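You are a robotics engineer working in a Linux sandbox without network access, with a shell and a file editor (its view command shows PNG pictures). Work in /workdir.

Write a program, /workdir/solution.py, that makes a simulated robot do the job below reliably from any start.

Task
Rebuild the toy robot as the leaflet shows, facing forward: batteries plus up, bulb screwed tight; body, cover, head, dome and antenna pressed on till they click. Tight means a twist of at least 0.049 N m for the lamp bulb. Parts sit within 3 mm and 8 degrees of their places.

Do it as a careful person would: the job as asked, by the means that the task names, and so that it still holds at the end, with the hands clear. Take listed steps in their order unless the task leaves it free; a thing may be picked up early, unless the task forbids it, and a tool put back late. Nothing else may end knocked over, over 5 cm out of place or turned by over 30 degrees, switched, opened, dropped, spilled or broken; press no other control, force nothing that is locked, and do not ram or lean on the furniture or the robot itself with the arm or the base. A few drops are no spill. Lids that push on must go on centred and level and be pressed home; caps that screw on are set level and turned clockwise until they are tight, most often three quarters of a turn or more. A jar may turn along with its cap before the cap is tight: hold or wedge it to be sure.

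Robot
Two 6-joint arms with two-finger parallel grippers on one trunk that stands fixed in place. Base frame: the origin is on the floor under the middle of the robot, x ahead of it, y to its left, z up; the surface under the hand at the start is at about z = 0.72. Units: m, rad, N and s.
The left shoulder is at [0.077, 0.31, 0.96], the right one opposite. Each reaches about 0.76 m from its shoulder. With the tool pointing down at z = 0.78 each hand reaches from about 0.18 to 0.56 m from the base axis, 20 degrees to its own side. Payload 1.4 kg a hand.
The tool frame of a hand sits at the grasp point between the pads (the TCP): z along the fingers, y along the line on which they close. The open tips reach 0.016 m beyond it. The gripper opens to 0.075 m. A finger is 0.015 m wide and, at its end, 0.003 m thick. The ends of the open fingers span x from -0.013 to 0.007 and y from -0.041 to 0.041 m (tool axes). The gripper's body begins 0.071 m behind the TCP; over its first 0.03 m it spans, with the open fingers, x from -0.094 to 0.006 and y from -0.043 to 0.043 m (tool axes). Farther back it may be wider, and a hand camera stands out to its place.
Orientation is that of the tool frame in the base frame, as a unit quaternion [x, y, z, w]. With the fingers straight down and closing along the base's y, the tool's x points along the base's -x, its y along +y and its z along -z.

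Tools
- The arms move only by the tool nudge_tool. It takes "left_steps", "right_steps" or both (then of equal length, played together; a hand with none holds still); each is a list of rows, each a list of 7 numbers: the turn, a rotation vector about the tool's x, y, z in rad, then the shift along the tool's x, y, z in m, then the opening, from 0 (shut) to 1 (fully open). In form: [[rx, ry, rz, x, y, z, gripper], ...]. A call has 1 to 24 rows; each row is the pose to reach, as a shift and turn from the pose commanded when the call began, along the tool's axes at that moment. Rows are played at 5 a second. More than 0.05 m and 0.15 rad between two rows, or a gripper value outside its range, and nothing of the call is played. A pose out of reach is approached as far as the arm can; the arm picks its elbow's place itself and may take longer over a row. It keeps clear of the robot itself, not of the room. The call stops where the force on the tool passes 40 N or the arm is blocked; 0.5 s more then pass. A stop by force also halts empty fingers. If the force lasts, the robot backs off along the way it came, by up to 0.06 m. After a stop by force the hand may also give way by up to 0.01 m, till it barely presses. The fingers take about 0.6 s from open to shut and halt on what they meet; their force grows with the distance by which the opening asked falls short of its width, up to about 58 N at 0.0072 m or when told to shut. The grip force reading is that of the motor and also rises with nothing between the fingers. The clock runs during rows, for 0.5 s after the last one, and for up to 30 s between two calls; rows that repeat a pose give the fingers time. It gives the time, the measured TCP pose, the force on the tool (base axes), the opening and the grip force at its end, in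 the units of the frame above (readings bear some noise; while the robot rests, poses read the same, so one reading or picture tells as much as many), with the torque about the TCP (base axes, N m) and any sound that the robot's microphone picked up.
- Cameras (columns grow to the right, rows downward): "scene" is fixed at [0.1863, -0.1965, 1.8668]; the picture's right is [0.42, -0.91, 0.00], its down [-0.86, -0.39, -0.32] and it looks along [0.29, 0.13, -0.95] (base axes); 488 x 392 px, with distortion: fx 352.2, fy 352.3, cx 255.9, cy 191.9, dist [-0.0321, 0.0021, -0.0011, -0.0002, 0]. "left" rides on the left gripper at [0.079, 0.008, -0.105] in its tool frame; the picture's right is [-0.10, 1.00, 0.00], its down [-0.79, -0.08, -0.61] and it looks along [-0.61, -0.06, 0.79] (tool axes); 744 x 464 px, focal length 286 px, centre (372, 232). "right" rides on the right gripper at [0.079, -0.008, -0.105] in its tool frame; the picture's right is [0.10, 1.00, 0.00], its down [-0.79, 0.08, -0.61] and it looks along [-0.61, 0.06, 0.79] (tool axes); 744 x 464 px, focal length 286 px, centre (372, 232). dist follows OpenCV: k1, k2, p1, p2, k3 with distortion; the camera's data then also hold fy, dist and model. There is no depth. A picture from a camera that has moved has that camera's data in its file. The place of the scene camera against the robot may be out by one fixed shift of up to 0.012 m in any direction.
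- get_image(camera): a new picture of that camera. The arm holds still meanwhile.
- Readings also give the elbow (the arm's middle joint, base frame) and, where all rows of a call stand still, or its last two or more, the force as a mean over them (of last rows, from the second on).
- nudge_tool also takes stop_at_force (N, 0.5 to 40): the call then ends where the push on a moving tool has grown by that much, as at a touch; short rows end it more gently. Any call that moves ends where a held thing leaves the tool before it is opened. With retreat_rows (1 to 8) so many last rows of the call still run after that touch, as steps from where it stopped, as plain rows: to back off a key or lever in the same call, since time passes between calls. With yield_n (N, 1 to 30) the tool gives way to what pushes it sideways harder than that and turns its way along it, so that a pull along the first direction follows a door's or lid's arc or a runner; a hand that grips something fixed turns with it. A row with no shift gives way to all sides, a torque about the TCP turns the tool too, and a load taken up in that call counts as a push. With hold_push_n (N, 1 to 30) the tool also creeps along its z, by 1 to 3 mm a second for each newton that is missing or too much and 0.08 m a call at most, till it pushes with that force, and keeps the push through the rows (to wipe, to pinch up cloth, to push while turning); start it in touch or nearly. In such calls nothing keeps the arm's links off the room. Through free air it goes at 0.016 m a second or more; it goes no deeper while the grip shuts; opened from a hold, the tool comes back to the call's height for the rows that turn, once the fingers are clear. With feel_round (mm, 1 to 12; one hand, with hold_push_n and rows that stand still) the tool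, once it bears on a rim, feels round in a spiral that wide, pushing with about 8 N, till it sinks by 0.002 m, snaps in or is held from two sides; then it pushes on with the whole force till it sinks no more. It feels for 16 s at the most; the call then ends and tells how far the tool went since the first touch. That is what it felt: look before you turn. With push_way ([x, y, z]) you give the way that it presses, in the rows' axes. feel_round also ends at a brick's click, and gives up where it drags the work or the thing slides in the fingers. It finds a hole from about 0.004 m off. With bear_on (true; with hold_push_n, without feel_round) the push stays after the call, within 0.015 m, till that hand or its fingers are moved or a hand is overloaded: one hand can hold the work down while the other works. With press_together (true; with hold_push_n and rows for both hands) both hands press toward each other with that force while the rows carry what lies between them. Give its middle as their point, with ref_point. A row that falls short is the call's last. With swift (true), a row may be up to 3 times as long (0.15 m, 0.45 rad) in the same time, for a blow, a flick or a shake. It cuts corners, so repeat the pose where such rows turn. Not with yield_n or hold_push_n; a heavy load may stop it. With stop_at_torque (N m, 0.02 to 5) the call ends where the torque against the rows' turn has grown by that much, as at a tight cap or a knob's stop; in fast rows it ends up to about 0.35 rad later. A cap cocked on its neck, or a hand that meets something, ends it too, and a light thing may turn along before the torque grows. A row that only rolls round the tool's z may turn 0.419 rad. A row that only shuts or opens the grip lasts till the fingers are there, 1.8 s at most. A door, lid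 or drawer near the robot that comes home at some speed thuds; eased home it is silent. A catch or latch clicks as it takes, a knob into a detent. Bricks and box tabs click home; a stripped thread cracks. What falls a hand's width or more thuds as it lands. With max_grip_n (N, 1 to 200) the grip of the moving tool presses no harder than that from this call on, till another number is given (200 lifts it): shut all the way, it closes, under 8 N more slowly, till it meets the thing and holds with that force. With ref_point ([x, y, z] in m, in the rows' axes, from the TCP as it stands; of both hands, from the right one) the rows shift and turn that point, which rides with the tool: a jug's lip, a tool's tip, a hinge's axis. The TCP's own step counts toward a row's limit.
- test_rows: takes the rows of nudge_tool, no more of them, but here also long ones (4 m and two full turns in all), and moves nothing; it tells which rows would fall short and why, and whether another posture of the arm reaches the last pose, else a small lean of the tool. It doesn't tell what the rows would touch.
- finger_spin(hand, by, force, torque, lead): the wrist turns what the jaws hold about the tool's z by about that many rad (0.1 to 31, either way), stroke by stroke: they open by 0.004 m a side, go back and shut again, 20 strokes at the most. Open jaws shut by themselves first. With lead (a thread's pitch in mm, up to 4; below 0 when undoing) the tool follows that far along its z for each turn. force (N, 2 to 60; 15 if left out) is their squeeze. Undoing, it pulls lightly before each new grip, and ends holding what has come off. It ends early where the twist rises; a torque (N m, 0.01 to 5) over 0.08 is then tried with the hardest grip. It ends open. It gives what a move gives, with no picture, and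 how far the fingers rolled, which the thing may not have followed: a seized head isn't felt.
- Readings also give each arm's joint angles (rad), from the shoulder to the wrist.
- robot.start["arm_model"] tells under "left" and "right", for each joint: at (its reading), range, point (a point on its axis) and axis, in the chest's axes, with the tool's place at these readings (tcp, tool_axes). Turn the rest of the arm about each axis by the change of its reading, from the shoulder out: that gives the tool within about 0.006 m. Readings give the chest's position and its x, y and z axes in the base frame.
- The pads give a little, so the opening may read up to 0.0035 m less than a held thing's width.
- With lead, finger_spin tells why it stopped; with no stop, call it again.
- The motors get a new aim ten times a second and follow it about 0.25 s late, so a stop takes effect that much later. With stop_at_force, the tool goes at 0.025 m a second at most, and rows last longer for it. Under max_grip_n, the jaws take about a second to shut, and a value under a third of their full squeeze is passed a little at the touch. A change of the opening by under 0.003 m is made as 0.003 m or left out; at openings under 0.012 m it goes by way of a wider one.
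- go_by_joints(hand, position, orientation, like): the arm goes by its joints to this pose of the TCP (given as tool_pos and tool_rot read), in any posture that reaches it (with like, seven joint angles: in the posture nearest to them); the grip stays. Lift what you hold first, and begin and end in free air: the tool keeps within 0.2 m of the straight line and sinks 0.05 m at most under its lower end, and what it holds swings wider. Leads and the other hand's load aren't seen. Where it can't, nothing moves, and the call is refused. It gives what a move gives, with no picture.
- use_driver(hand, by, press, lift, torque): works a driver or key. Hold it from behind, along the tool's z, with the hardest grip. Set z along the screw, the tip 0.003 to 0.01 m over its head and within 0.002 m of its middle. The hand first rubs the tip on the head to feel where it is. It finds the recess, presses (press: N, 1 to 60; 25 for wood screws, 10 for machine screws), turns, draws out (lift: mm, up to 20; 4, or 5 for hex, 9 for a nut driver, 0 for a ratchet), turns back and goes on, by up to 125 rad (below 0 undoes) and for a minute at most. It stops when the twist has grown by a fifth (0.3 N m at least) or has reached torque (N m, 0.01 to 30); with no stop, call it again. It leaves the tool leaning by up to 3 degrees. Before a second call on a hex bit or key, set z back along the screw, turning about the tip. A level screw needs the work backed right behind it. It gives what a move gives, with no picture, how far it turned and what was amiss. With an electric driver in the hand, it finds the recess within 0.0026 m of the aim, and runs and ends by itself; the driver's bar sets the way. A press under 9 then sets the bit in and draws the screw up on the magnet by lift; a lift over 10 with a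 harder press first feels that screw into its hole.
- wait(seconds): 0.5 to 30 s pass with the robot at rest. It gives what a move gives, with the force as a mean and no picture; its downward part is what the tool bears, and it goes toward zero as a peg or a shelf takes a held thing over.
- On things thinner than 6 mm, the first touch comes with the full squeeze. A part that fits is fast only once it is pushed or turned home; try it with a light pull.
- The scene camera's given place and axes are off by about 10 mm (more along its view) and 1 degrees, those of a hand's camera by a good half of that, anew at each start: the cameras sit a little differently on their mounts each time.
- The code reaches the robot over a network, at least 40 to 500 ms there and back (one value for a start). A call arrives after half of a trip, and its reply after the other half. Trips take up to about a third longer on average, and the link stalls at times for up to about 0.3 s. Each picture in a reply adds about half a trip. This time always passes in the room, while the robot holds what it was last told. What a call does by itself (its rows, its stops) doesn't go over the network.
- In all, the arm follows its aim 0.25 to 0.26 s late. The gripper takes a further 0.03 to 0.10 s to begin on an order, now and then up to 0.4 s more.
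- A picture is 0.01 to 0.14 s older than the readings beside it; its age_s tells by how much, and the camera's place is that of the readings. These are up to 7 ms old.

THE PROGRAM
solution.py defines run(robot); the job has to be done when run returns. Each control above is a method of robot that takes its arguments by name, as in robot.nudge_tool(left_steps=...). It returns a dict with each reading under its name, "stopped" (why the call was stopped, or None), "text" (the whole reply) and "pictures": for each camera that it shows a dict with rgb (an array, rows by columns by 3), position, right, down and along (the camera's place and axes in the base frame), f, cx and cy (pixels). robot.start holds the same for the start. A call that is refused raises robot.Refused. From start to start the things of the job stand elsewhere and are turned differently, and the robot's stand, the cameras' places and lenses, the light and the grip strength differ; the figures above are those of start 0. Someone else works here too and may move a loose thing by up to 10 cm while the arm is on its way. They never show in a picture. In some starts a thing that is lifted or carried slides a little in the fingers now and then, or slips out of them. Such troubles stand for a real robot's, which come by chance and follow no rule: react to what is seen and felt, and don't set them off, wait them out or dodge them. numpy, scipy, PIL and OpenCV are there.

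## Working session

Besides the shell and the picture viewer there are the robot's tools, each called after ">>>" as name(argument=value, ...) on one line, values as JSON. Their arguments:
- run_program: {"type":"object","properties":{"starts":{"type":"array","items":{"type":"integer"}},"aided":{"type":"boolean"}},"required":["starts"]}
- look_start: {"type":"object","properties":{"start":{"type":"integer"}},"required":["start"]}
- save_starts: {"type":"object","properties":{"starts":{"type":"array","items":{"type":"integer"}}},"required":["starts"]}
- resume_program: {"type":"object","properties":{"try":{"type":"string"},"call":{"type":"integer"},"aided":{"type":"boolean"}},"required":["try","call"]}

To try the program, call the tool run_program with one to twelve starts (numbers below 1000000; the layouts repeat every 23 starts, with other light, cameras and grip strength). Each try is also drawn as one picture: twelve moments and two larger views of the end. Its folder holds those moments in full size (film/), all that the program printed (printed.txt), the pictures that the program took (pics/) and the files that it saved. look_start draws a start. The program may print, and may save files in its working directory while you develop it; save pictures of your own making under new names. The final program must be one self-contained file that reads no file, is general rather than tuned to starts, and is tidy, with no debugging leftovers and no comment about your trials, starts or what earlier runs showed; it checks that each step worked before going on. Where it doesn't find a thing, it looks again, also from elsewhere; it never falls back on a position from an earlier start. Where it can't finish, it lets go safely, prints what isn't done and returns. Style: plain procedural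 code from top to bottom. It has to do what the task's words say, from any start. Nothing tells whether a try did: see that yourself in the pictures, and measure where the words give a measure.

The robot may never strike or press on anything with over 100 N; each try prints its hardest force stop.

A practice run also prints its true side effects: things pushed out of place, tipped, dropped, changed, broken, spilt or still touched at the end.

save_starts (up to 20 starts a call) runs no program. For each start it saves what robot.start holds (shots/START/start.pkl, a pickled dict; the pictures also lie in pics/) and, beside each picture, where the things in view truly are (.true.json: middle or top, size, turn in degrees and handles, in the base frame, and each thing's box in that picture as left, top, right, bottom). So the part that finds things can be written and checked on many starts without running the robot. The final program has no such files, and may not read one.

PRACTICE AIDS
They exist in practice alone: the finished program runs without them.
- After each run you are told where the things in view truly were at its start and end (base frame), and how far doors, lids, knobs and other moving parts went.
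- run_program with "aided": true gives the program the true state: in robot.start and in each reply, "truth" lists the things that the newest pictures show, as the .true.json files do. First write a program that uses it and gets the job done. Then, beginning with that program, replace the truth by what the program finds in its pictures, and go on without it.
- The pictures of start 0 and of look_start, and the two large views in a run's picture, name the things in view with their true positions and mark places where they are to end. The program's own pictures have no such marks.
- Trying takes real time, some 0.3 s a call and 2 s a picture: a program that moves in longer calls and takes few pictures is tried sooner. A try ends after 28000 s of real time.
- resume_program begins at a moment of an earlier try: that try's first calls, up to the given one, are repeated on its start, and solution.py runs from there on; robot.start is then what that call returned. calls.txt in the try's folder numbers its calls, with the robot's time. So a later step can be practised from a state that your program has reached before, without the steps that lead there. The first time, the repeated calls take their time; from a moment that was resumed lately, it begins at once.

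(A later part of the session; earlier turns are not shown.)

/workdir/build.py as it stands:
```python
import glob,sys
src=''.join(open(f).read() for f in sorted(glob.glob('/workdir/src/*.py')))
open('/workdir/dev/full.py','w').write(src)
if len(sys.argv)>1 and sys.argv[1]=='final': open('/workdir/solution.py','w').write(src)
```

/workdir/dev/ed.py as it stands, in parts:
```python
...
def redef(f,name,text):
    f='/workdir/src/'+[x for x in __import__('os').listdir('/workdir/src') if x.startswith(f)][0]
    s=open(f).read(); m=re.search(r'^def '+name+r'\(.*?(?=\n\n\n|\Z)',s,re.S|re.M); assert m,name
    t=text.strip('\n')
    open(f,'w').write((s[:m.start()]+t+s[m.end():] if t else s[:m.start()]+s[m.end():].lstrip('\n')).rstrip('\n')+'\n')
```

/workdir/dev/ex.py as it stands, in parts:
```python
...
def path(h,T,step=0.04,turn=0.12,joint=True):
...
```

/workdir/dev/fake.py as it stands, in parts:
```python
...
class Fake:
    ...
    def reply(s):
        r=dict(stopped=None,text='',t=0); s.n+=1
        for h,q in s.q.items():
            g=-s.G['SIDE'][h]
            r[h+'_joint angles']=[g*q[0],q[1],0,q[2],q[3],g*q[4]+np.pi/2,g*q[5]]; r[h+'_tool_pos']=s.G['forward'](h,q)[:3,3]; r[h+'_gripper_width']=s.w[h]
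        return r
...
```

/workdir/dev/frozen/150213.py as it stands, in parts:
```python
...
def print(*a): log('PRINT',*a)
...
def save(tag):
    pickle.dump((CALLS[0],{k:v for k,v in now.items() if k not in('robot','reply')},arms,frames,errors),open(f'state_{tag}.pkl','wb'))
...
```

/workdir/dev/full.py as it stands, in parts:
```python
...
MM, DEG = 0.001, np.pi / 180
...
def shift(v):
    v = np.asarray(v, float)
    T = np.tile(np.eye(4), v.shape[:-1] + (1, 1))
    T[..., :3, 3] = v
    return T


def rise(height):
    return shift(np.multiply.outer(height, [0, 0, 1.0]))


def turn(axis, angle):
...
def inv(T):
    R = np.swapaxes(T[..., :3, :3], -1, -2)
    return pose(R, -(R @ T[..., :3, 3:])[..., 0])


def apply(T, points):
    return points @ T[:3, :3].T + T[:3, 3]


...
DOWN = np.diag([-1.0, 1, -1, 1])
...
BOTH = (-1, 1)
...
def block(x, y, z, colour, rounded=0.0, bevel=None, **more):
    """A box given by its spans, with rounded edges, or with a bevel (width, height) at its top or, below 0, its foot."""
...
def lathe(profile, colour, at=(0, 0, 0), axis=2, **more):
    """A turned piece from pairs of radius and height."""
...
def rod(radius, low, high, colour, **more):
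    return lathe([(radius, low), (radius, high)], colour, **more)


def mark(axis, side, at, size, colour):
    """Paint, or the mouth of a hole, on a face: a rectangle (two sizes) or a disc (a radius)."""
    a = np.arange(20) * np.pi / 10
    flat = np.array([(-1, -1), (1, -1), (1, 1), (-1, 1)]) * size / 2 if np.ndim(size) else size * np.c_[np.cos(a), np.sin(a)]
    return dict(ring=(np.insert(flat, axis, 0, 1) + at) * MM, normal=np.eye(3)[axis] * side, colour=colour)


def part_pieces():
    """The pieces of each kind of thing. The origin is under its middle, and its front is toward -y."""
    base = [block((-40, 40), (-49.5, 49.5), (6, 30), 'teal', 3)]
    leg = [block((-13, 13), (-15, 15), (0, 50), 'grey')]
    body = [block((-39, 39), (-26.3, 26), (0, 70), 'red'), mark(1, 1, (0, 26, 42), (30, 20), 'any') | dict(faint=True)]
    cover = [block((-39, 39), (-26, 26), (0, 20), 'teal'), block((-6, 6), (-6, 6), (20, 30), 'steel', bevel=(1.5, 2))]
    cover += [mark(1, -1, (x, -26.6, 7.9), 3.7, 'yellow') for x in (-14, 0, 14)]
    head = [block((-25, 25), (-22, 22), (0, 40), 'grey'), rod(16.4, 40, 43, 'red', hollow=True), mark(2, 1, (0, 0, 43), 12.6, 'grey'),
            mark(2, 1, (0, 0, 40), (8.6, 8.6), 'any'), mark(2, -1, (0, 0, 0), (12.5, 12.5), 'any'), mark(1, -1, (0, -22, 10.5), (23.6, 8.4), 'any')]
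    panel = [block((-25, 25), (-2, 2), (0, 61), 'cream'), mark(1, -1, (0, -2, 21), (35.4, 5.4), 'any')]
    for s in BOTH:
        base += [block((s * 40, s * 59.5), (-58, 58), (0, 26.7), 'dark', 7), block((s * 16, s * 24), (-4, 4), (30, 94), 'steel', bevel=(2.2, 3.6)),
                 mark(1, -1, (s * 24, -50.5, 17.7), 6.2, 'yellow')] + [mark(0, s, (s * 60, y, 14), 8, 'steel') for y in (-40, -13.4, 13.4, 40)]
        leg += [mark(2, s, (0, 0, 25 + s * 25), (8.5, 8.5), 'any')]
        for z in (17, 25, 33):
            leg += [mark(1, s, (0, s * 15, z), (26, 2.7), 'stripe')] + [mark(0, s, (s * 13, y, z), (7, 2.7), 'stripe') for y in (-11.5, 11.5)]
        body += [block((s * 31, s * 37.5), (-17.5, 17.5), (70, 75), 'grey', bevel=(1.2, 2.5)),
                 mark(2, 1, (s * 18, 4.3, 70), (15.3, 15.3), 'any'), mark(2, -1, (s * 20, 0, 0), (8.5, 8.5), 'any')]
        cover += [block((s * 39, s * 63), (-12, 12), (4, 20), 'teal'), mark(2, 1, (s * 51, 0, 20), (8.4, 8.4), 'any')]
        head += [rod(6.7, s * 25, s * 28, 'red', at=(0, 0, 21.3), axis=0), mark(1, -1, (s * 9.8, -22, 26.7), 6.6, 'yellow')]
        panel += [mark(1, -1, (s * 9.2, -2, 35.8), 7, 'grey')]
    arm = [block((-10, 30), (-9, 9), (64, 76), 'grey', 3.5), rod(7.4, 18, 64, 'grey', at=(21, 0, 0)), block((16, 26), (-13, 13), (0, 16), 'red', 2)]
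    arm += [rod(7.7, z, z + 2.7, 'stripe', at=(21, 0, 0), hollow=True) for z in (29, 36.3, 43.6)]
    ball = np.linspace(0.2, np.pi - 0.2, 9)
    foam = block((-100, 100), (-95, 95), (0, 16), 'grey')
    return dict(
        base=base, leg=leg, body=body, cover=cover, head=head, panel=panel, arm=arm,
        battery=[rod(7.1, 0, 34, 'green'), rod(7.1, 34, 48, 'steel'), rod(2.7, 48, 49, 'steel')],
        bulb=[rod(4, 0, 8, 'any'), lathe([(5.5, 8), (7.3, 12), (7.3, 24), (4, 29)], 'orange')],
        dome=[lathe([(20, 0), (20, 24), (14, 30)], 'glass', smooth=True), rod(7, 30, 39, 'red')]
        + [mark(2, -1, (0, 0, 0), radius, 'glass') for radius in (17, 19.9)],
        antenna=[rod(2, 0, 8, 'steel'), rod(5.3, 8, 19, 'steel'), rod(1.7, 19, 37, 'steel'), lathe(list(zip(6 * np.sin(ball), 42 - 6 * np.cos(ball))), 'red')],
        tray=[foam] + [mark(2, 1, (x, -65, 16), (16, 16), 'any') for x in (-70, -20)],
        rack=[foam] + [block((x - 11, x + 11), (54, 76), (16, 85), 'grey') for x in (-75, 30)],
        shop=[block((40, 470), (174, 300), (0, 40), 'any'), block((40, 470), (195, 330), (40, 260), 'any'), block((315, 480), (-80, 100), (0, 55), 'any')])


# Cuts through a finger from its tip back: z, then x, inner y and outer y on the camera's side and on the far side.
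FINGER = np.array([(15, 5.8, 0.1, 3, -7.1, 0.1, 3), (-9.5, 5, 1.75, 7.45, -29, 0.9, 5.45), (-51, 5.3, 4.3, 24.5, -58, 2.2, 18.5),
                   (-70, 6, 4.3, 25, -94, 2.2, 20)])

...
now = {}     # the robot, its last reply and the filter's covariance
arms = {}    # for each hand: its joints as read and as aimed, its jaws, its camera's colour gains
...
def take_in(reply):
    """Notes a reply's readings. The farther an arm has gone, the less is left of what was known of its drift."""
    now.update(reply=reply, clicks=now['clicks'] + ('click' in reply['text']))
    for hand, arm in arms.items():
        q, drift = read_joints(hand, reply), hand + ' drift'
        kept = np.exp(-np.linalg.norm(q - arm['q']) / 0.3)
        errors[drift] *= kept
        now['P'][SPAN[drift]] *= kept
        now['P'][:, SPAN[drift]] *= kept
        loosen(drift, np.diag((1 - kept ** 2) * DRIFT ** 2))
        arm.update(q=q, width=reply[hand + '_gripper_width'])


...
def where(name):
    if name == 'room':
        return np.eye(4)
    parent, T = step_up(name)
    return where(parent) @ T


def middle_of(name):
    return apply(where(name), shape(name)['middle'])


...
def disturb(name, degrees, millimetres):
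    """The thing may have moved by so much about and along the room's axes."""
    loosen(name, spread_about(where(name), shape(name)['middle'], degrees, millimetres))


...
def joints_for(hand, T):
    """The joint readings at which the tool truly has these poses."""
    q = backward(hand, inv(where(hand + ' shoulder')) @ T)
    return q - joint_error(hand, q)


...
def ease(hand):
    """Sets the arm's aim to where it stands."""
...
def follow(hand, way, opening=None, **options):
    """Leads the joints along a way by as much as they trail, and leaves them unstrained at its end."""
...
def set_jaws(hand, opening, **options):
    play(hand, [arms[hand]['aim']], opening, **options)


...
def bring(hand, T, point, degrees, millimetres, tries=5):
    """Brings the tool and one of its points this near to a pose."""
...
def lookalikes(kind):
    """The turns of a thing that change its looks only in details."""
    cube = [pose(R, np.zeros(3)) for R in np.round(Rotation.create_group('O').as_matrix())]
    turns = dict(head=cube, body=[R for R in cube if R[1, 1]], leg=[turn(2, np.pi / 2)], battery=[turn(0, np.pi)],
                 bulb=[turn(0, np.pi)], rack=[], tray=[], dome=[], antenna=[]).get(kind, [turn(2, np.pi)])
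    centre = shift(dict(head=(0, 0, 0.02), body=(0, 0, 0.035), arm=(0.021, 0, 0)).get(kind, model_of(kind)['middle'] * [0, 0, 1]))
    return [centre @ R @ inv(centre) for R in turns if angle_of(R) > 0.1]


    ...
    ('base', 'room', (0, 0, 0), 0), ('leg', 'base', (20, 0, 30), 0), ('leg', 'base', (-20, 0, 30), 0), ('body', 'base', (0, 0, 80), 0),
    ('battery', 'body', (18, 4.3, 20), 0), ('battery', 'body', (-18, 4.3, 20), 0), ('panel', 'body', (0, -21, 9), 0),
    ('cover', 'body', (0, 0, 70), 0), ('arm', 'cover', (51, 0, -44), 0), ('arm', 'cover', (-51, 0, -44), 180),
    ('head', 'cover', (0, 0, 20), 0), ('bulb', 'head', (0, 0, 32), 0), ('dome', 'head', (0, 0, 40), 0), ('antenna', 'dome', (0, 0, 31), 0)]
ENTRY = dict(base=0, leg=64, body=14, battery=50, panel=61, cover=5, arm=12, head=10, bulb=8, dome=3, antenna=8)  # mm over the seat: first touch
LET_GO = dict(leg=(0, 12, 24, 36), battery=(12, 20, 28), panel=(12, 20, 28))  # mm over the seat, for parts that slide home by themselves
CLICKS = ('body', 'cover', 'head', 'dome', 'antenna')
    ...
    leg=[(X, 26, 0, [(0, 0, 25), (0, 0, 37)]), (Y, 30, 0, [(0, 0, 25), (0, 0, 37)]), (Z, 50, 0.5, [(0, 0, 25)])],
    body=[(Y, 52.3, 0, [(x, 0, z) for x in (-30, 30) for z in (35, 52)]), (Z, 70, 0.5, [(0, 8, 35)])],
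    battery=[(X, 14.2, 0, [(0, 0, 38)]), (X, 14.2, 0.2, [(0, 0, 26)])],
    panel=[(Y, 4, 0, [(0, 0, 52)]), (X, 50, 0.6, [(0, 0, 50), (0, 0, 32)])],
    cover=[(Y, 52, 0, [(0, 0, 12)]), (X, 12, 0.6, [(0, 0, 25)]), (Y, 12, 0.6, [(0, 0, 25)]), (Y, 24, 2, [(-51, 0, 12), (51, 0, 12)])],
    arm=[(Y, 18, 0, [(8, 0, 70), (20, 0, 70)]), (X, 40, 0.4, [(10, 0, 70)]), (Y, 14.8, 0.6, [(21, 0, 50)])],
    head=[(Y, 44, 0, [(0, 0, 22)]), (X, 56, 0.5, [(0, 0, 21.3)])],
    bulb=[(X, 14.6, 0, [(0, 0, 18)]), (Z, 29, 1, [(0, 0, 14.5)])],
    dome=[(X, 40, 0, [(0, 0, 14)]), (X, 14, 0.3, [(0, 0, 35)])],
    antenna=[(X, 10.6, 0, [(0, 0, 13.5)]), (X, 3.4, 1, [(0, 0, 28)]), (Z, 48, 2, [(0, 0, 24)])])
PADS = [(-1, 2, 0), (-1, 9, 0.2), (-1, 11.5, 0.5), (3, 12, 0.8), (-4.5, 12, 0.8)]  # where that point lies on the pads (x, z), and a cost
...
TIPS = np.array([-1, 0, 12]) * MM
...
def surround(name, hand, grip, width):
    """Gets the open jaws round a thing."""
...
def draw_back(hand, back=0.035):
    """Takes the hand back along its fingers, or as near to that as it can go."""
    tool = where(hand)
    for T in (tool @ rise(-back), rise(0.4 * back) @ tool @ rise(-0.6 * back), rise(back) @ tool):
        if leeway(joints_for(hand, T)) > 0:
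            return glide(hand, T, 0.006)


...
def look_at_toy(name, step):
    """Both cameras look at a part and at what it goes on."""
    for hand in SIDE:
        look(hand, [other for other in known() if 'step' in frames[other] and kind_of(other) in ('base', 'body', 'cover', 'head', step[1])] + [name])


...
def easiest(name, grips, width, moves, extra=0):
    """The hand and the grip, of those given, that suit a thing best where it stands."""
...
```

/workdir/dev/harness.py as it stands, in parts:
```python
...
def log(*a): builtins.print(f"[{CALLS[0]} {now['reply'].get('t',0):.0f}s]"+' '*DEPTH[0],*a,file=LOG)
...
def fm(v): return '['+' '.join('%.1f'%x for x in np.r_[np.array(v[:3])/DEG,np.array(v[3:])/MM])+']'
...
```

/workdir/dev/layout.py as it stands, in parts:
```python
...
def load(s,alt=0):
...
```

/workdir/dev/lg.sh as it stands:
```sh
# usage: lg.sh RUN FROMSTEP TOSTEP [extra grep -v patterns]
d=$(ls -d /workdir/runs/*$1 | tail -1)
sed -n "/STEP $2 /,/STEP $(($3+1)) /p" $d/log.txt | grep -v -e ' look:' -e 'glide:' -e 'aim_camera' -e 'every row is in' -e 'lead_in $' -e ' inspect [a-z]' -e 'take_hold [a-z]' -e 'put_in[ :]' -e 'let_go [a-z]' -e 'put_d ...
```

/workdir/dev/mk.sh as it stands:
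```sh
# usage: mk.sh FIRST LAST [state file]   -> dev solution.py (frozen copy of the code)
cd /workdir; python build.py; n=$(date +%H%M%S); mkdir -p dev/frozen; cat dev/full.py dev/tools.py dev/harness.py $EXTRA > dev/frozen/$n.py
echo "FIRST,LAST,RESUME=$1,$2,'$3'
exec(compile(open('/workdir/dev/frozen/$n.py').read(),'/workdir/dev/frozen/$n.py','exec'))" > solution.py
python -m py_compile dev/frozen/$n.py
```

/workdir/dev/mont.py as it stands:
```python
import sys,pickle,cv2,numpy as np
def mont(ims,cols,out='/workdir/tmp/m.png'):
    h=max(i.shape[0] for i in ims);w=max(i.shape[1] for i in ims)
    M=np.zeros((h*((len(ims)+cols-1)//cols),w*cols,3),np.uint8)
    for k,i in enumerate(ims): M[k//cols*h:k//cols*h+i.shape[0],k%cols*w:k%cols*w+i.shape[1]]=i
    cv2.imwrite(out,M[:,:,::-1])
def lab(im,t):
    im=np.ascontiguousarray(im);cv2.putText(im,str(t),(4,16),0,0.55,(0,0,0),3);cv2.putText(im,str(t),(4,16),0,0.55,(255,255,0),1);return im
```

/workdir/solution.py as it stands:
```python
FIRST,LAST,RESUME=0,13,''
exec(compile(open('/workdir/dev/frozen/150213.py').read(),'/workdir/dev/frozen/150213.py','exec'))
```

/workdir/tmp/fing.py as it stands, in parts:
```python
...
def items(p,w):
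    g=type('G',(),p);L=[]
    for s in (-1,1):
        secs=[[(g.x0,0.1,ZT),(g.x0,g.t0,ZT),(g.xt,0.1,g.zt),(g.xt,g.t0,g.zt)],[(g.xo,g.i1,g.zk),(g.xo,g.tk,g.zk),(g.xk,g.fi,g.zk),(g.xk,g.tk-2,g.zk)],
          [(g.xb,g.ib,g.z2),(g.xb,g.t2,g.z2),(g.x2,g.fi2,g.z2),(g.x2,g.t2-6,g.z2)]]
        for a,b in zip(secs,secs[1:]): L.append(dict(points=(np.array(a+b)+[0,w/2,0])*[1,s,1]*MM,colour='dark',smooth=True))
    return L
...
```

```bash
cd /workdir; cat dev/tools.py; cat dev/tr.py; python - <<'E'
import pickle,numpy as np
REC,SNAP=pickle.load(open('runs/016_start10/rec.pkl','rb'))
last={}
for r in REC:
    if r[3].get('truth') and r[0]>600:
        for t in r[3]['truth']: last[t['name'] if 'name' in t else str(t)[:20]]=(r[0],t)
for k,v in last.items(): print(v)
E
```

```text
"""dev helpers; exec'd after full.py"""
import pickle,time,sys,os
sys.path.insert(0,'/workdir/dev')
from mont import mont,lab
np.set_printoptions(precision=2,suppress=True,linewidth=190)
TN={'track base':'base','robot leg':'leg','robot body':'body','robot head':'head','battery':'battery','lamp bulb':'bulb','lamp dome':'dome','antenna':'antenna','dial panel':'panel','shoulder cover':'cover','robot arm':'arm'}
def truth_list(truth):
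    out=[]
    for t in truth or []:
        k=TN.get(t['name']) or (('rack' if t['centre'][2]>0.745 else 'tray') if t['name']=='foam block' else None)
        if k: out.append((k,np.array(t['centre']),t['yaw'],t.get('tilt',0)))
    return out
def yaw_tilt(T): return np.degrees(np.arctan2(T[1,0],T[0,0])),np.degrees(np.arccos(np.clip(T[2,2],-1,1)))
def overlay(rgb,view,hand,names=None,zoom=1):
    im=cv2.resize(rgb,None,fx=zoom,fy=zoom,interpolation=cv2.INTER_CUBIC); eye=where(hand+' camera')
    for n in names or known():
        if n not in frames: continue
        T=inv(eye)@where(n); m=shape(n)
        if apply(T,m['middle'])[2]<0.03: continue
        for p in project(view,apply(T,outline(view,m,T,screens_for(eye,n,middle_of(n),m['radius']))[0])):
            cv2.circle(im,tuple(np.round(((p+.5)*zoom-.5)*8).astype(int).tolist()),4,(255,0,255) if frames[n]['misses'] else (0,255,255),-1,cv2.LINE_AA,3)
    return np.ascontiguousarray(im[::-1,::-1])
def compare(truth):
    pairs=[];bad=[]
    for n in FOAMS+PARTS:
        c=[t for t in truth if t[0]==kind_of(n)]
        if n not in frames: bad.append(n+':MISSING'); continue
        if c: pairs.append((n,min(c,key=lambda t:np.linalg.norm(t[1]-middle_of(n)))))
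    if not pairs: return bad,0
    d=np.array([middle_of(n)-t[1] for n,t in pairs]); P=np.array([t[1] for n,t in pairs])
    good=np.linalg.norm(d-np.median(d,0),axis=1)<0.012
    A=np.zeros((len(d),2,3));A[:,0,0]=A[:,1,1]=1;A[:,0,2]=-P[:,1];A[:,1,2]=P[:,0]-0.5
    x=np.linalg.lstsq(A[good].reshape(-1,3),d[good,:2].ravel(),rcond=None)[0]; d[:,:2]-=A@x
    for (n,t),e in zip(pairs,d):
        y,tl=yaw_tilt(where(n));k=kind_of(n)
        dy=(y-t[2]+180)%360-180
        if k=='leg': dy=(dy+90)%180-90
        if k in ROUND or t[3]>45: dy=0
        dt=tl-t[3]
        if k=='leg' and tl>135: dt-=180
        if np.linalg.norm(e)>0.003 or abs(dy)>4 or abs(dt)>5 or frames[n]['misses']: bad.append(f"{n}:{np.round(e*1e3).astype(int).tolist()} y{dy:.0f} t{dt:.0f} m{frames[n]['misses']}")
    return bad,np.median(np.linalg.norm(d,axis=1))*1e3
"""usage: tr.py RUN kind from to : the truth of a kind over the calls"""
exec(open('/workdir/dev/full.py').read());exec(open('/workdir/dev/tools.py').read())
import glob
d=glob.glob(f'/workdir/runs/*{sys.argv[1]}')[-1];REC,SNAP=pickle.load(open(d+'/rec.pkl','rb'));last=None
for r in REC:
    if int(sys.argv[3])<=r[0]<=int(sys.argv[4]) and r[1]=='get_image':
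        s=' | '.join(f"{k} {np.round(c*1e3,1).tolist()} y{y:.0f} t{t:.0f}" for k,c,y,t in truth_list(r[3].get('truth')) if k in sys.argv[2].split(','))
        if s and s!=last: print(r[0],s);last=s
(891, {'name': 'track base', 'centre': [0.339, -0.04, 0.767], 'size': [0.12, 0.116, 0.094], 'yaw': -137.0, 'tilt': 0, 'foot_top_z': [0.72, 0.814]})
(891, {'name': 'robot leg', 'centre': [0.325, -0.054, 0.775], 'size': [0.026, 0.03, 0.05], 'yaw': -137.0, 'tilt': 0, 'foot_top_z': [0.75, 0.8]})
(891, {'name': 'battery', 'centre': [0.355, -0.032, 0.857], 'size': [0.014, 0.014, 0.049], 'yaw': 84.0, 'tilt': 0, 'foot_top_z': [0.832, 0.881]})
(891, {'name': 'dial panel', 'centre': [0.325, -0.026, 0.853], 'size': [0.05, 0.004, 0.061], 'yaw': -136.0, 'tilt': 0, 'foot_top_z': [0.822, 0.883]})
(891, {'name': 'robot arm', 'centre': [0.295, -0.084, 0.864], 'size': [0.04, 0.026, 0.076], 'yaw': -135.0, 'tilt': 2, 'foot_top_z': [0.826, 0.903]})
(891, {'name': 'robot body', 'centre': [0.339, -0.04, 0.838], 'size': [0.078, 0.053, 0.075], 'yaw': -136.0, 'tilt': 0, 'foot_top_z': [0.8, 0.875]})
(891, {'name': 'shoulder cover', 'centre': [0.339, -0.04, 0.885], 'size': [0.126, 0.053, 0.03], 'yaw': -135.0, 'tilt': 0, 'foot_top_z': [0.87, 0.9]})
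(891, {'name': 'robot head', 'centre': [0.339, -0.04, 0.912], 'size': [0.056, 0.044, 0.043], 'yaw': -133.0, 'tilt': 0, 'foot_top_z': [0.89, 0.933]})
(891, {'name': 'antenna', 'centre': [0.339, -0.04, 0.987], 'size': [0.012, 0.012, 0.048], 'yaw': -84.0, 'tilt': 0, 'foot_top_z': [0.963, 1.01]})
(891, {'name': 'foam block', 'centre': [0.555, 0.14, 0.728], 'size': [0.2, 0.19, 0.016], 'yaw': -90.0, 'tilt': 0, 'foot_top_z': [0.72, 0.736]})
(842, {'name': 'toy robot leaflet', 'centre': [0.823, -0.512, 0.853], 'size': [0.42, 0.193, 0.265], 'yaw': -92.0, 'tilt': 0, 'foot_top_z': [0.72, 0.985]})
(842, {'name': 'blue t-shirt', 'centre': [0.563, -0.671, 0.752], 'corners': [[0.462, -0.62, 0.724], [0.61, -0.788, 0.728], [0.662, -0.715, 0.722], [0.492, -0.571, 0.723]], 'top_z': 0.831, 'own_corners': [[0.484, -0.675, 0.721], [0.556, -0.667, 0.721], [0.612, -0.769, 0.721], [0.508, -0.594, 0.721]], 'lies_open': 0.21, 'neck': [0.647, -0.693, 0.725]})
(891, {'name': 'lamp bulb', 'centre': [0.339, -0.04, 0.94], 'size': [0.015, 0.015, 0.029], 'yaw': -34.0, 'tilt': 0, 'foot_top_z': [0.926, 0.955]})
(891, {'name': 'lamp dome', 'centre': [0.339, -0.04, 0.95], 'size': [0.04, 0.04, 0.039], 'yaw': -43.0, 'tilt': 0, 'foot_top_z': [0.93, 0.969]})
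(842, {'name': 'green size sign', 'centre': [0.37, -0.8, 0.737], 'size': [0.054, 0.026, 0.034], 'yaw': -90.0, 'tilt': 0, 'foot_top_z': [0.72, 0.754]})
```

```bash
cd /workdir; python - <<'E'
import sys; sys.path.insert(0,'/workdir/dev'); from ed import *
redef('b','part_pieces','''
def part_pieces():
    """The pieces of each kind of thing. The origin is under its middle, and its front is toward -y."""
    base = [block((-39.7, 39.7), (-49.5, 49.5), (6.2, 30.2), 'teal', 3.3)]
    leg = [block((-13, 13), (-15, 15), (0, 50), 'grey')]
    body = [block((-39, 39), (-18, 26.2), (0, 70), 'red'), block((-39, 39), (-26.4, -18), (0, 22.4), 'red'),
            mark(1, 1, (0, 26.2, 42), (30, 20), 'any') | dict(faint=True), mark(1, -1, (0, -26.9, 10.8), (72.3, 8.5), 'yellow')]
    cover = [block((-38.9, 38.9), (-26.2, 26.2), (0, 20), 'teal'), block((-6, 6), (-6, 6), (20, 30), 'steel', bevel=(1.4, 2.4))]
    cover += [mark(1, -1, (x, -26.8, 8.5), 3.7, 'yellow') for x in (-14.1, 0, 14.1)]
    head = [block((-25.1, 25.1), (-22, 22), (0, 40), 'grey'), rod(16.2, 40, 43, 'red', hollow=True), mark(2, 1, (0, 0, 43), 12.6, 'grey'),
            mark(2, 1, (0, 0, 40), (8.6, 8.6), 'any'), mark(2, -1, (0, 0, 0), (12.5, 12.5), 'any'), mark(1, -1, (0, -22, 11.1), (24.6, 7.9), 'any')]
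    panel = [block((-24.4, 24.4), (-2, 2), (0, 61), 'cream', bevel=(1.2, -1.7)), mark(1, -1, (0, -2, 19.8), (34.6, 5.6), 'any')]
    for s in BOTH:
        base += [block((s * 39.8, s * 59.7), (-57.8, 57.8), (0, 26.9), 'dark', 7), block((s * 16, s * 24), (-4, 4), (30.2, 94), 'steel', bevel=(1.3, 2.1)),
                 mark(1, -1, (s * 24, -50.5, 17.8), 6.3, 'yellow')] + [mark(0, s, (s * 60, y, 13.6), 9, 'steel') for y in (-40, -13.3, 13.3, 40)]
        leg += [mark(2, s, (0, 0, 25 + s * 25), (8.5, 8.5), 'any')]
        for z in (17, 25, 33):
            leg += [mark(1, s, (0, s * 15, z), (26, 2.7), 'stripe')] + [mark(0, s, (s * 13, y, z), (7, 2.7), 'stripe') for y in (-11.5, 11.5)]
        body += [block((s * 25.4, s * 39), (-26.4, -18), (22.4, 70), 'red'), block((s * 21.1, s * 25.4), (-26.4, -23.2), (22.4, 70), 'red'),
                 block((s * 30.1, s * 35.6), (-18.5, 18.5), (70, 75), 'grey', bevel=(1.2, 2)),
                 mark(2, 1, (s * 18, 5.3, 70), (15.3, 15.3), 'any'), mark(2, -1, (s * 20, 0, 0), (8.5, 8.5), 'any')]
        cover += [block((s * 38.9, s * 63), (-12, 12), (2.9, 20), 'teal'), mark(2, 1, (s * 51.1, 0, 20), (8.4, 8.4), 'any')]
        head += [rod(6.6, s * 25.1, s * 28, 'red', at=(0, 0, 21.7), axis=0), mark(1, -1, (s * 9.3, -22, 26.5), 6.4, 'yellow')]
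        panel += [mark(1, -1, (s * 8.9, -2, 36.2), 7, 'grey')]
    arm = [block((-9, 31), (-9, 9), (64, 76), 'grey', 3.4), rod(7.5, 19, 64, 'grey', at=(22.3, 0, 0)), block((17.2, 27), (-13, 13), (0, 17.5), 'red'),
           block((-4, 4), (-4, 4), (48, 64), 'grey', bevel=(1, -1.4))]
    arm += [rod(7.8, z, z + 2.7, 'stripe', at=(22.3, 0, 0), hollow=True) for z in (29.1, 36.3, 43.6)]
    ball = np.linspace(0.2, np.pi - 0.2, 9)
    foam = block((-100, 100), (-95, 95), (0, 16), 'grey')
    return dict(
        base=base, leg=leg, body=body, cover=cover, head=head, panel=panel, arm=arm,
        battery=[rod(7.1, 0, 34.4, 'green'), rod(7.1, 34.4, 47.8, 'steel'), rod(2.6, 47.8, 49, 'steel')],
        bulb=[rod(3.9, 0, 7.6, 'any'), lathe([(5.7, 7.6), (7.3, 12.1), (7.3, 23.8), (4, 29)], 'orange')],
        dome=[lathe([(19.8, 0), (19.8, 24.4), (15.8, 30)], 'glass', smooth=True), rod(6.8, 30, 39, 'red')]
        + [mark(2, -1, (0, 0, 0), radius, 'glass') for radius in (16.7, 19.7)],
        antenna=[rod(2.1, 0, 8, 'steel'), rod(5.8, 8, 19, 'steel'), rod(1.8, 19, 37, 'steel'), lathe(list(zip(6 * np.sin(ball), 42 - 6 * np.cos(ball))), 'red')],
        tray=[foam] + [mark(2, 1, (x, -65, 16), (16, 16), 'any') for x in (-70, -20)],
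        rack=[foam] + [block((x - 11, x + 11), (54, 76), (16, 85), 'grey') for x in (-75, 30)],
        shop=[block((40, 470), (174, 300), (0, 40), 'any'), block((40, 470), (195, 330), (40, 260), 'any'), block((315, 480), (-80, 100), (0, 55), 'any')])
''')
sub('d',"('click' in reply['text'])","('snap' in reply['text'] or 'click' in reply['text'])")
sub('h',"""('battery', 'body', (18, 4.3, 20), 0), ('battery', 'body', (-18, 4.3, 20), 0), ('panel', 'body', (0, -21, 9), 0),""","""('battery', 'body', (18, 5.3, 32.5), 0), ('battery', 'body', (-18, 5.3, 32.5), 0), ('panel', 'body', (0, -20.6, 22.5), 0),""")
sub('h',"(51, 0, -44), 0), ('arm', 'cover', (-51, 0, -44), 180)","(51.1, 0, -44), 0), ('arm', 'cover', (-51.1, 0, -44), 180)")
sub('h',"battery=50, panel=61, cover=5, arm=12,","battery=37.5, panel=47.5, cover=5, arm=16,")
sub('h',"battery=(12, 20, 28), panel=(12, 20, 28))","battery=(0, 8, 16), panel=(0, 8, 16))")
sub('h',"(Y, 52.3, 0,","(Y, 52.6, 0,")
sub('h',"(X, 50, 0.6, [(0, 0, 50)","(X, 48.8, 0.6, [(0, 0, 50)")
sub('h',"cover=[(Y, 52, 0,","cover=[(Y, 52.4, 0,")
sub('h',"arm=[(Y, 18, 0, [(8, 0, 70), (20, 0, 70)]), (X, 40, 0.4, [(10, 0, 70)]), (Y, 14.8, 0.6, [(21, 0, 50)])]","arm=[(Y, 18, 0, [(9, 0, 70), (21, 0, 70)]), (X, 40, 0.4, [(11, 0, 70)]), (Y, 15, 0.6, [(22.3, 0, 50)])]")
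sub('h',"(0, 0, 21.3)","(0, 0, 21.7)")
sub('h',"dome=[(X, 40, 0, [(0, 0, 14)]), (X, 14, 0.3,","dome=[(X, 39.6, 0, [(0, 0, 14)]), (X, 13.6, 0.3,")
sub('h',"(X, 10.6, 0, [(0, 0, 13.5)]), (X, 3.4, 1,","(X, 11.6, 0, [(0, 0, 13.5)]), (X, 3.6, 1,")
sub('g',"arm=(0.021, 0, 0)","arm=(0.0223, 0, 0)")
E
cat > dev/x_bulb.py <<'E'
def tb():
    t=[t for t in TRUTH.get('now',[]) if t[0] in('bulb','base')]
    return ' '.join(f"{k} {np.round(c*1e3,1).tolist()} y{y:.0f} t{tl:.0f}" for k,c,y,tl in t)
def screw_tight(name, step):
    half=0.9
    rolls = [where(name) @ turn(2, angle) @ inv(where(name)) for angle in (-half, half)]
    hand, grip = easiest(name, rise(0.026) @ turn(2, np.arange(0, 360, 15) * DEG) @ DOWN @ shift([0.0015,0,0]), 14.6 * MM, rolls)
    def at(a,dz=0): return where(name) @ rise(dz) @ turn(2, a) @ grip
    surround(name, hand, turn(2,half)@grip, 14.6 * MM)
    save('bulb')
    for k,force in enumerate([8]*9+[12,12]):
        set_jaws(hand,0,max_grip_n=force)
        log('closed',arms[hand]['width'],now['reply'][hand+'_finger_force'],now['reply'][hand+'_ft_force'],now['reply'][hand+'_wrist_torque'])
        c=apply(where(hand),np.array([0,0,0.])); c[:2]=apply(where(hand),np.r_[apply(inv(where(hand)),middle_of(name))[0],0,0.008])[:2]
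        T0=where(hand)
        way=joints_for(hand,np.array([shift(c)@turn(2,-a)@rise(-0.001*min(a,0.5)/0.5)@shift(-c)@T0 for a in np.linspace(0,2*half,17)[1:]]))
        follow(hand,way)
        log('rolled',arms[hand]['width'],fm((way[-1]-arms[hand]['q'])*[DEG/MM,DEG/MM,DEG/MM,1,1,1]),now['reply'][hand+'_ft_force'],now['reply'][hand+'_wrist_torque'])
        set_jaws(hand,0.032)
        disturb(name,0.5,[0.3,0.3,0.7])
        follow(hand,joints_for(hand,np.array([at(a) for a in np.linspace(-half,half,15)[1:]])))
        look_at_toy(name,step); log('TRUE',k,force,tb())
        bring(hand,at(half),TIPS,4,[1,1,1.5],2)
    take_in(now['robot'].finger_spin(hand=hand, by=0.5, force=10, torque=0.07, lead=1.0))
    arms[hand]['opening'] = arms[hand]['width']; ease(hand)
    look_at_toy(name,step); log('TRUE',tb())
    draw_back(hand)
E
EXTRA=dev/x_bulb.py bash dev/mk.sh 11 11 '/workdir/runs/016_start10/state_11.pkl'; sed -n 645,652p runs/016_start10/calls.txt
```

```text
645 1199.7 s nudge_tool
646 1201.0 s nudge_tool
647 1203.6 s nudge_tool
648 1203.8 s get_image
649 1204.3 s get_image
650 1204.9 s test_rows
651 1210.5 s nudge_tool
652 1212.6 s nudge_tool
```

>>> resume_program(try="016_start10", call=649, aided=true)

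```text
start 10: the program ran to its end; ended at 1485 s after 127 calls; force stops 0; side effects: none; picture: runs/017_start10/film.png
truly, at the start (base frame, m): track base middle [0.517, -0.091, 0.767], turned -99.0 degrees; robot leg middle [0.643, 0.233, 0.761], turned -170.0 degrees; robot leg middle [0.554, 0.159, 0.761], turned -107.0 degrees; battery middle [0.484, 0.265, 0.744], turned 72.0 degrees; battery middle [0.528, 0.248, 0.744], turned -49.0 degrees; dial panel middle [0.49, 0.088, 0.754], turned -90.0 degrees; robot arm middle [0.62, -0.215, 0.779], turned -90.0 degrees; robot arm middle [0.62, -0.32, 0.779], turned -90.0 degrees; robot body middle [0.601, 0.049, 0.762], turned 139.0 degrees; shoulder cover middle [0.552, -0.25, 0.751], turned -90.0 degrees; robot head middle [0.57, -0.419, 0.741], turned 135.0 degrees; lamp bulb middle [0.487, -0.305, 0.742], turned -90.0 degrees; lamp dome middle [0.388, -0.21, 0.739], turned 42.0 degrees; antenna middle [0.456, -0.433, 0.726], turned 87.0 degrees; foam block middle [0.555, -0.28, 0.762], turned -90.0 degrees; foam block middle [0.555, 0.14, 0.728], turned -90.0 degrees
truly, at the end (base frame, m): track base middle [0.337, -0.041, 0.767], turned -135.0 degrees; robot leg middle [0.351, -0.027, 0.775], turned 45.0 degrees; robot leg middle [0.323, -0.054, 0.775], turned -135.0 degrees; dial panel middle [0.322, -0.026, 0.853], turned -135.0 degrees; robot arm middle [0.379, 0.003, 0.864], turned 46.0 degrees; robot arm middle [0.294, -0.085, 0.864], turned -134.0 degrees; robot body middle [0.336, -0.04, 0.838], turned -135.0 degrees; shoulder cover middle [0.336, -0.04, 0.885], turned -134.0 degrees; robot head middle [0.337, -0.041, 0.912], turned -137.0 degrees; lamp bulb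 middle [0.336, -0.041, 0.937], turned -20.0 degrees; lamp dome middle [0.388, -0.21, 0.739], turned 42.0 degrees; antenna middle [0.456, -0.433, 0.726], turned 87.0 degrees; foam block middle [0.555, 0.14, 0.728], turned -90.0 degrees; foam block middle [0.556, -0.281, 0.762], turned -90.0 degrees
bul127 cpu24 mem180
```

```bash
cd /workdir; W=200 bash dev/lg.sh 017_start10 11 11 bring | sed -n '/screw_tight/,$p'; cat runs/017_start10/printed.txt | tail -5; ls runs/017_start10
```

```text
bul127 cpu24 mem180
calls.txt
film
film.png
log.txt
pics
printed.txt
rec.pkl
solution.py
state_11.pkl
state_12.pkl
state_bulb.pkl
```

```bash
cd /workdir; sed -n '/screw_tight/,$p' runs/017_start10/log.txt | grep -v -e ' look:' -e glide | cut -c1-190
```

```text
(no output)
```

```bash
cd /workdir; grep -v -e ' look:' -e glide runs/017_start10/log.txt | tail -75 | cut -c1-190
```

```text
[661 1227s] check_hold bulb 0.70 moved [0.1 -0.7 0.0 -0.7 0.0 0.4] w14.0 est [474, -305, 770] y167 t0 true [488, -305, 770] y-90 t0
[661 1227s] plan: bulb cost 0.4 right w14 lean 0>1 last True to [ 0.32 -0.04  0.92] pad [-0.  1. 31.]
[661 1227s] put_in bulb
[662 1227s]  TEXT test_rows every row is in reach
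[664 1233s]  check_hold bulb 0.68 moved [-0.2 -0.2 -0.0 -0.4 0.0 0.2] w14.0 est [321, -38, 955] y-134 t1 true [335, -38, 956] y-16 t0
[665 1233s]  TEXT test_rows every row is in reach
[666 1240s]  aim_camera: left dist 0.161 tilt 70
[668 1240s]  look_at_toy: off [-0.2 -0.3 0.6 -0.5 -2.9 19.7] doubt 0.44
[668 1240s]  lead_in 
[673 1253s]   bring 5 [0.1 -0.4 -0.6 1.8 -2.1 -7.7] > [0.2 0.1 0.6 0.1 -0.0 0.5]
[675 1253s]   look_at_toy: off [0.3 -0.1 -0.6 -0.2 0.8 11.5] doubt 0.41
[677 1259s]   bring 2 [0.3 0.1 0.6 -0.6 0.6 -1.3] > [-0.1 -0.4 0.6 0.1 -0.1 -0.8]
[678 1261s]   dip: 9.0 z 925.9 F[0.3, -0.8, 0.4]
[680 1261s]   look_at_toy: off [-0.1 -1.2 -0.5 0.1 0.1 4.1] doubt 0.39
[683 1264s]  look_at_toy: off [-0.0 0.3 -0.1 0.3 0.1 4.0] doubt 0.37
[683 1264s]  let_go bulb
[686 1271s]  let_go: est [323, -40, 940] y-135 t0 true [337, -40, 941] y-17 t1
[688 1271s]  look_at_toy: off [0.3 0.2 -0.4 0.2 0.2 3.7] doubt 0.60
[688 1271s] put_in: est [323, -40, 940] y-135 t0 true [337, -40, 941] y-17 t0
[690 1274s] TEXT test_rows every row is in reach
[693 1279s] bring 1 [0.2 -0.3 0.0 -0.0 -0.2 -6.4] > [0.9 -1.0 0.1 -0.2 -0.2 1.3]
[695 1284s] closed 0.0143 7.0 [1.5, 2.1, 1.0] [-0.04, 0.06, -0.04]
[696 1289s] rolled 0.0143 [1.3 4.1 -5.0 6.7 1.9 10.1] [-0.5, -0.2, -0.6] [0.0, 0.05, 0.01]
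[700 1294s] look_at_toy: off [0.9 -0.4 -0.3 0.4 0.4 3.6] doubt 0.68
[700 1294s] TRUE 0 8 base [337.0, -40.0, 767.0] y-135 t0 bulb [337.0, -40.0, 940.0] y-120 t0
[701 1298s] bring 1 [-0.9 -0.0 0.2 0.5 -1.0 0.0] > [-0.9 0.0 0.7 0.2 -0.3 0.2]
[702 1301s] closed 0.0143 7.1 [0.7, 1.3, -0.3] [-0.02, 0.02, -0.01]
[703 1306s] rolled 0.0143 [-0.6 1.8 0.9 -0.3 2.1 7.3] [1.6, 2.8, 1.4] [0.0, 0.09, 0.04]
[707 1311s] look_at_toy: off [1.2 -0.7 -0.4 0.5 0.6 3.4] doubt 0.80
[707 1311s] TRUE 1 8 base [337.0, -40.0, 767.0] y-135 t0 bulb [337.0, -40.0, 940.0] y138 t0
[708 1315s] closed 0.0143 7.0 [-0.1, 1.3, 2.2] [-0.03, 0.06, 0.02]
[709 1320s] rolled 0.0143 [1.6 -3.4 7.2 -7.8 4.3 9.3] [-0.9, -0.1, -0.6] [0.04, 0.03, 0.02]
[713 1325s] look_at_toy: off [1.6 -0.9 -0.4 0.5 0.7 3.0] doubt 0.85
[713 1325s] TRUE 2 8 base [337.0, -40.0, 767.0] y-135 t0 bulb [337.0, -40.0, 940.0] y35 t0
[714 1329s] closed 0.0146 7.0 [0.0, -0.8, -0.9] [0.02, -0.03, -0.03]
[715 1334s] rolled 0.0146 [1.2 -3.1 7.5 -5.7 2.5 6.5] [2.6, 2.1, 1.9] [-0.01, 0.07, 0.01]
[719 1339s] look_at_toy: off [1.6 -1.0 -0.3 0.5 0.8 2.7] doubt 0.90
[719 1339s] TRUE 3 8 base [337.0, -40.0, 767.0] y-135 t0 bulb [337.0, -40.0, 939.0] y-67 t0
[720 1342s] closed 0.0146 5.7 [0.2, -0.2, 0.0] [0.04, -0.06, -0.05]
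[721 1347s] rolled 0.0143 [1.4 -1.5 5.6 -3.4 2.7 5.5] [1.4, 1.6, 2.1] [-0.01, 0.06, 0.01]
[725 1352s] look_at_toy: off [1.6 -1.0 -0.3 0.4 0.9 2.5] doubt 0.97
[725 1352s] TRUE 4 8 base [337.0, -40.0, 767.0] y-135 t0 bulb [337.0, -40.0, 939.0] y-170 t0
[727 1359s] bring 2 [0.2 0.2 0.3 -0.7 0.6 -0.6] > [-0.0 -0.2 0.3 0.2 -0.2 0.0]
[728 1362s] closed 0.0143 6.5 [-1.6, -0.6, -0.9] [-0.03, -0.01, -0.02]
[729 1366s] rolled 0.0143 [0.8 2.0 -0.2 1.7 2.5 9.1] [0.0, 0.6, -0.3] [0.01, 0.04, 0.04]
[733 1372s] look_at_toy: off [1.5 -0.9 -0.3 0.4 0.9 2.1] doubt 0.98
[733 1372s] TRUE 5 8 base [337.0, -40.0, 767.0] y-135 t0 bulb [337.0, -40.0, 938.0] y88 t0
[734 1375s] closed 0.0143 6.0 [-1.2, -0.1, 0.8] [0.0, -0.04, -0.01]
[735 1380s] rolled 0.0143 [0.1 -3.3 8.6 -6.2 1.5 8.5] [3.5, 4.0, 2.5] [0.01, 0.02, 0.01]
[739 1385s] look_at_toy: off [1.6 -0.9 -0.3 0.4 0.9 2.0] doubt 1.01
[739 1385s] TRUE 6 8 base [337.0, -40.0, 767.0] y-135 t0 bulb [337.0, -40.0, 938.0] y-15 t0
[741 1391s] bring 2 [0.3 0.2 0.2 -1.1 1.4 -0.1] > [0.2 0.0 -0.1 -0.8 1.0 -0.0]
[742 1394s] closed 0.0146 7.0 [-0.3, -0.9, -0.6] [0.01, 0.01, -0.01]
[743 1399s] rolled 0.0146 [2.0 1.0 0.9 -1.8 4.1 7.3] [-0.1, -0.1, 0.2] [0.02, 0.0, 0.06]
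[747 1404s] look_at_toy: off [1.5 -1.1 -0.1 0.4 1.0 1.6] doubt 1.03
[747 1404s] TRUE 7 8 base [337.0, -40.0, 767.0] y-135 t0 bulb [337.0, -40.0, 938.0] y-117 t0
[749 1410s] bring 2 [0.2 0.3 0.5 -1.1 1.1 -0.5] > [0.0 0.1 0.3 -1.0 0.8 -0.2]
[750 1412s] closed 0.0146 6.2 [0.2, 1.2, 0.1] [-0.03, -0.04, -0.03]
[751 1417s] rolled 0.0146 [0.5 -1.2 4.4 -2.7 3.8 5.0] [2.4, 1.8, 0.5] [-0.01, 0.02, 0.01]
[755 1422s] look_at_toy: off [1.5 -1.1 -0.1 0.5 0.9 1.3] doubt 1.05
[755 1422s] TRUE 8 8 base [337.0, -40.0, 767.0] y-135 t0 bulb [337.0, -40.0, 937.0] y140 t0
[756 1426s] bring 1 [-0.2 0.2 0.5 -1.8 -0.4 0.2] > [-0.1 -0.0 0.4 -0.8 0.1 0.4]
[757 1428s] closed 0.0143 13.3 [0.6, 0.5, -1.1] [0.01, -0.01, 0.01]
[758 1433s] rolled 0.0143 [1.0 -1.2 2.8 -5.3 1.1 8.5] [1.9, 0.2, -0.2] [0.0, -0.02, 0.07]
[762 1438s] look_at_toy: off [1.6 -1.1 0.2 0.4 0.9 1.0] doubt 1.05
[762 1438s] TRUE 9 12 base [337.0, -40.0, 767.0] y-135 t0 bulb [337.0, -40.0, 937.0] y38 t0
[764 1444s] bring 2 [0.1 0.6 0.8 -2.1 2.9 -1.1] > [-0.2 0.3 0.2 -1.5 1.5 -1.1]
[765 1447s] closed 0.0143 14.3 [-1.8, -1.7, -0.5] [-0.01, -0.06, -0.03]
[766 1451s] rolled 0.0143 [1.1 -2.7 6.8 -11.1 1.1 20.7] [-1.2, -1.2, -0.1] [0.02, 0.02, 0.18]
[770 1456s] look_at_toy: off [1.7 -1.0 0.2 0.5 0.9 0.6] doubt 1.04
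[770 1456s] TRUE 10 12 base [337.0, -40.0, 767.0] y-135 t0 bulb [337.0, -40.0, 937.0] y-21 t0
[771 1460s] bring 1 [-0.0 0.2 -2.9 -1.7 -0.0 -0.4] > [-0.4 -0.3 -2.5 0.1 -0.6 0.1]
[772 1460s] TEXT finger_spin fingers rolled: 0.122 / strokes: 2 / stopped: the twist at the wrist rose to the torque asked for
[775 1480s] look_at_toy: off [1.6 -1.1 0.0 0.5 0.8 0.4] doubt 0.90
[775 1480s] TRUE base [337.0, -41.0, 767.0] y-135 t0 bulb [336.0, -41.0, 937.0] y-20 t0
```

```bash
cd /workdir; cat dev/t_plan.py dev/fake.py dev/layout.py dev/t_table.py
```

```text
exec(compile(open('/workdir/dev/full.py').read(),'/workdir/dev/full.py','exec'));exec(open('/workdir/dev/tools.py').read());exec(open('/workdir/dev/layout.py').read())
def lean(T): return np.degrees(np.arccos(-T[2,2]))
if os.environ.get('YAW'): WORK=shift(WORK[:3,3])@turn(2,float(os.environ['YAW'])*DEG)
only=os.environ.get('ONLY')
for s in map(int,sys.argv[1:]):
    load(s);ch=np.random.default_rng(0);t0=time.process_time();out=[];done=set()
    for step in STEPS:
        names=[n for n in known() if kind_of(n)==step[0] and n not in done]
        if not names:
            n=[p for p in PARTS if kind_of(p)==step[0] and p not in frames][0];enter(n,'room',np.eye(4),spread(1,1));names=[n];out.append('-')
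        elif not only or step[0] in only:
            P=[(plan(n,step),n) for n in names];P=[p for p in P if p[0]];o=''
            if not P: n=names[0];o='NONE'
            else:
                p,n=min(P,key=lambda p:p[0]['cost']);o=f"{p['cost']:.1f}"
                for k in range(5):
                    o+=f" {p['hand'][0]}{p['width']*1e3:.0f}:{lean(where(n)@p['turn']@p['grip']):.0f}>{lean(p['target']@p['grip']):.0f}"
                    if p['last']: break
                    frames[n]['pose']=p['target'];p=plan(n,step)
                    if not p: o+=' LOST';break
            out.append(f'{step[0][:4]} {o}')
        else: n=names[0]
        done.add(n);frames[n]['pose']=where(step[1])@seat_of(step)
    print(s,'cpu%.0f'%(time.process_time()-t0),' | '.join(out),flush=True)
"""a perfect robot for logic tests"""
import numpy as np,pickle
class Fake:
    class Refused(Exception): pass
    def __init__(s,G,start):
        s.G=G; s.start=pickle.load(open(f'/workdir/shots/{start}/start.pkl','rb')); s.n=0; s.rows=0; s.pics=0
        s.q={h:G['read_joints'](h,s.start) for h in G['SIDE']}; s.C={h:G['forward'](h,s.q[h]) for h in s.q}; s.w={h:0.075 for h in s.q}
    def reply(s):
        r=dict(stopped=None,text='',t=0); s.n+=1
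        for h,q in s.q.items():
            g=-s.G['SIDE'][h]
            r[h+'_joint angles']=[g*q[0],q[1],0,q[2],q[3],g*q[4]+np.pi/2,g*q[5]]; r[h+'_tool_pos']=s.G['forward'](h,q)[:3,3]; r[h+'_gripper_width']=s.w[h]
        return r
    def nudge_tool(s,**k):
        G=s.G
        for h in s.q:
            if h+'_steps' in k:
                rows=np.array(k[h+'_steps']); assert len(rows)<=24; s.rows+=len(rows)
                P=[np.eye(4)]+[G['twist'](r[:6]) for r in rows]
                for a,b in zip(P,P[1:]): assert np.linalg.norm((G['inv'](a)@b)[:3,3])<0.05 and G['angle_of'](G['inv'](a)@b)<0.15
                s.C[h]=s.C[h]@P[-1]; s.q[h]=G['backward'](h,s.C[h]); s.w[h]=rows[-1,6]*0.075
        return s.reply()
    def go_by_joints(s,hand,position,orientation):
        s.C[hand]=s.G['pose'](s.G['Rotation'].from_quat(orientation).as_matrix(),position); return s.reply()
    def get_image(s,camera):
        s.pics+=1
        print(camera,np.round(s.G['where'](camera+' camera')[:3,3],3),np.round(s.G['where'](camera+' camera')[:3,2],2),np.round(s.q[camera],2),s.rows)
        return dict(pictures={camera:s.start['pictures'][camera]})
"""puts the true layout of a saved start into the filter (exec'd after full.py, tools.py)"""
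import json,glob
from fake import Fake
def true_pose(kind,c,yaw,tilt,alt=0):
    m=model_of(kind)
    if tilt<3: R=turn(2,yaw*DEG)
    elif kind in ROUND: R=turn(2,(yaw+180*alt)*DEG)@turn(0,tilt*DEG)
    elif kind=='leg': R=turn(2,yaw*DEG)@turn(0 if c[2]-0.72>0.014 else 1,np.pi/2)
    else: R=turn(2,yaw*DEG)@turn(0,tilt*DEG)
    T=shift(c)@R@shift(-m['middle'])
    low=apply(T,m['corners'])[:,2].min()
    return rise(max(0,TABLE-low))@T
def load(s,alt=0):
    begin(Fake(globals(),s));now.pop('shop',None);T={}
    for f in glob.glob(f'/workdir/shots/{s}/pics/*.true.json'):
        d=json.load(open(f)); d=d if isinstance(d,list) else d['things']
        for t in d: T[t['name'],tuple(t['centre'])]=t
    for k,c,yaw,tilt in truth_list(T.values()):
        n=[p for p in PARTS if kind_of(p)==k and p not in frames]
        if n: enter(n[0],'room',true_pose(k,c,yaw,tilt,alt),spread(.1,.1))
    for kept,foam,b in BERTHS:
        if kept in frames: enter(foam,'room',where(kept)@shift(np.multiply(b,-MM)),spread(.1,.1)); frames[foam]['pose'][2,3]=TABLE
    now['shop']=where('rack')
exec(open('/workdir/dev/full.py').read());exec(open('/workdir/dev/tools.py').read())
ims=[]
for s in range(23):
    p=pickle.load(open(f'shots/{s}/start.pkl','rb'))['pictures']['scene']
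    x,y=np.meshgrid(np.arange(1.0,0.1,-0.006),np.arange(0.8,-1.1,-0.006),indexing='ij')
    P=(np.stack([x,y,x*0+TABLE],-1)-p['position'])@np.array([p['right'],p['down'],p['along']]).T
    u=cv2.projectPoints(P.reshape(-1,3),np.zeros(3),np.zeros(3),np.array([[p['f'],0,p['cx']],[0,p.get('fy',p['f']),p['cy']],[0,0,1]]),np.array(p.get('dist',[0]*5),float))[0].reshape(*x.shape,2).astype(np.float32)
    im=cv2.remap(p['rgb'],u,None,cv2.INTER_LINEAR)
    for a in (0.2,0.3): im[int(round((1-a)/.006)),::3]=(255,0,255)
    for b in (0.4,0,-0.4): im[::3,int(round((0.8-b)/.006))]=(255,0,255)
    ims.append(lab(im,str(s)))
print([k for k in p if k!='rgb'])
mont(ims,4)
```

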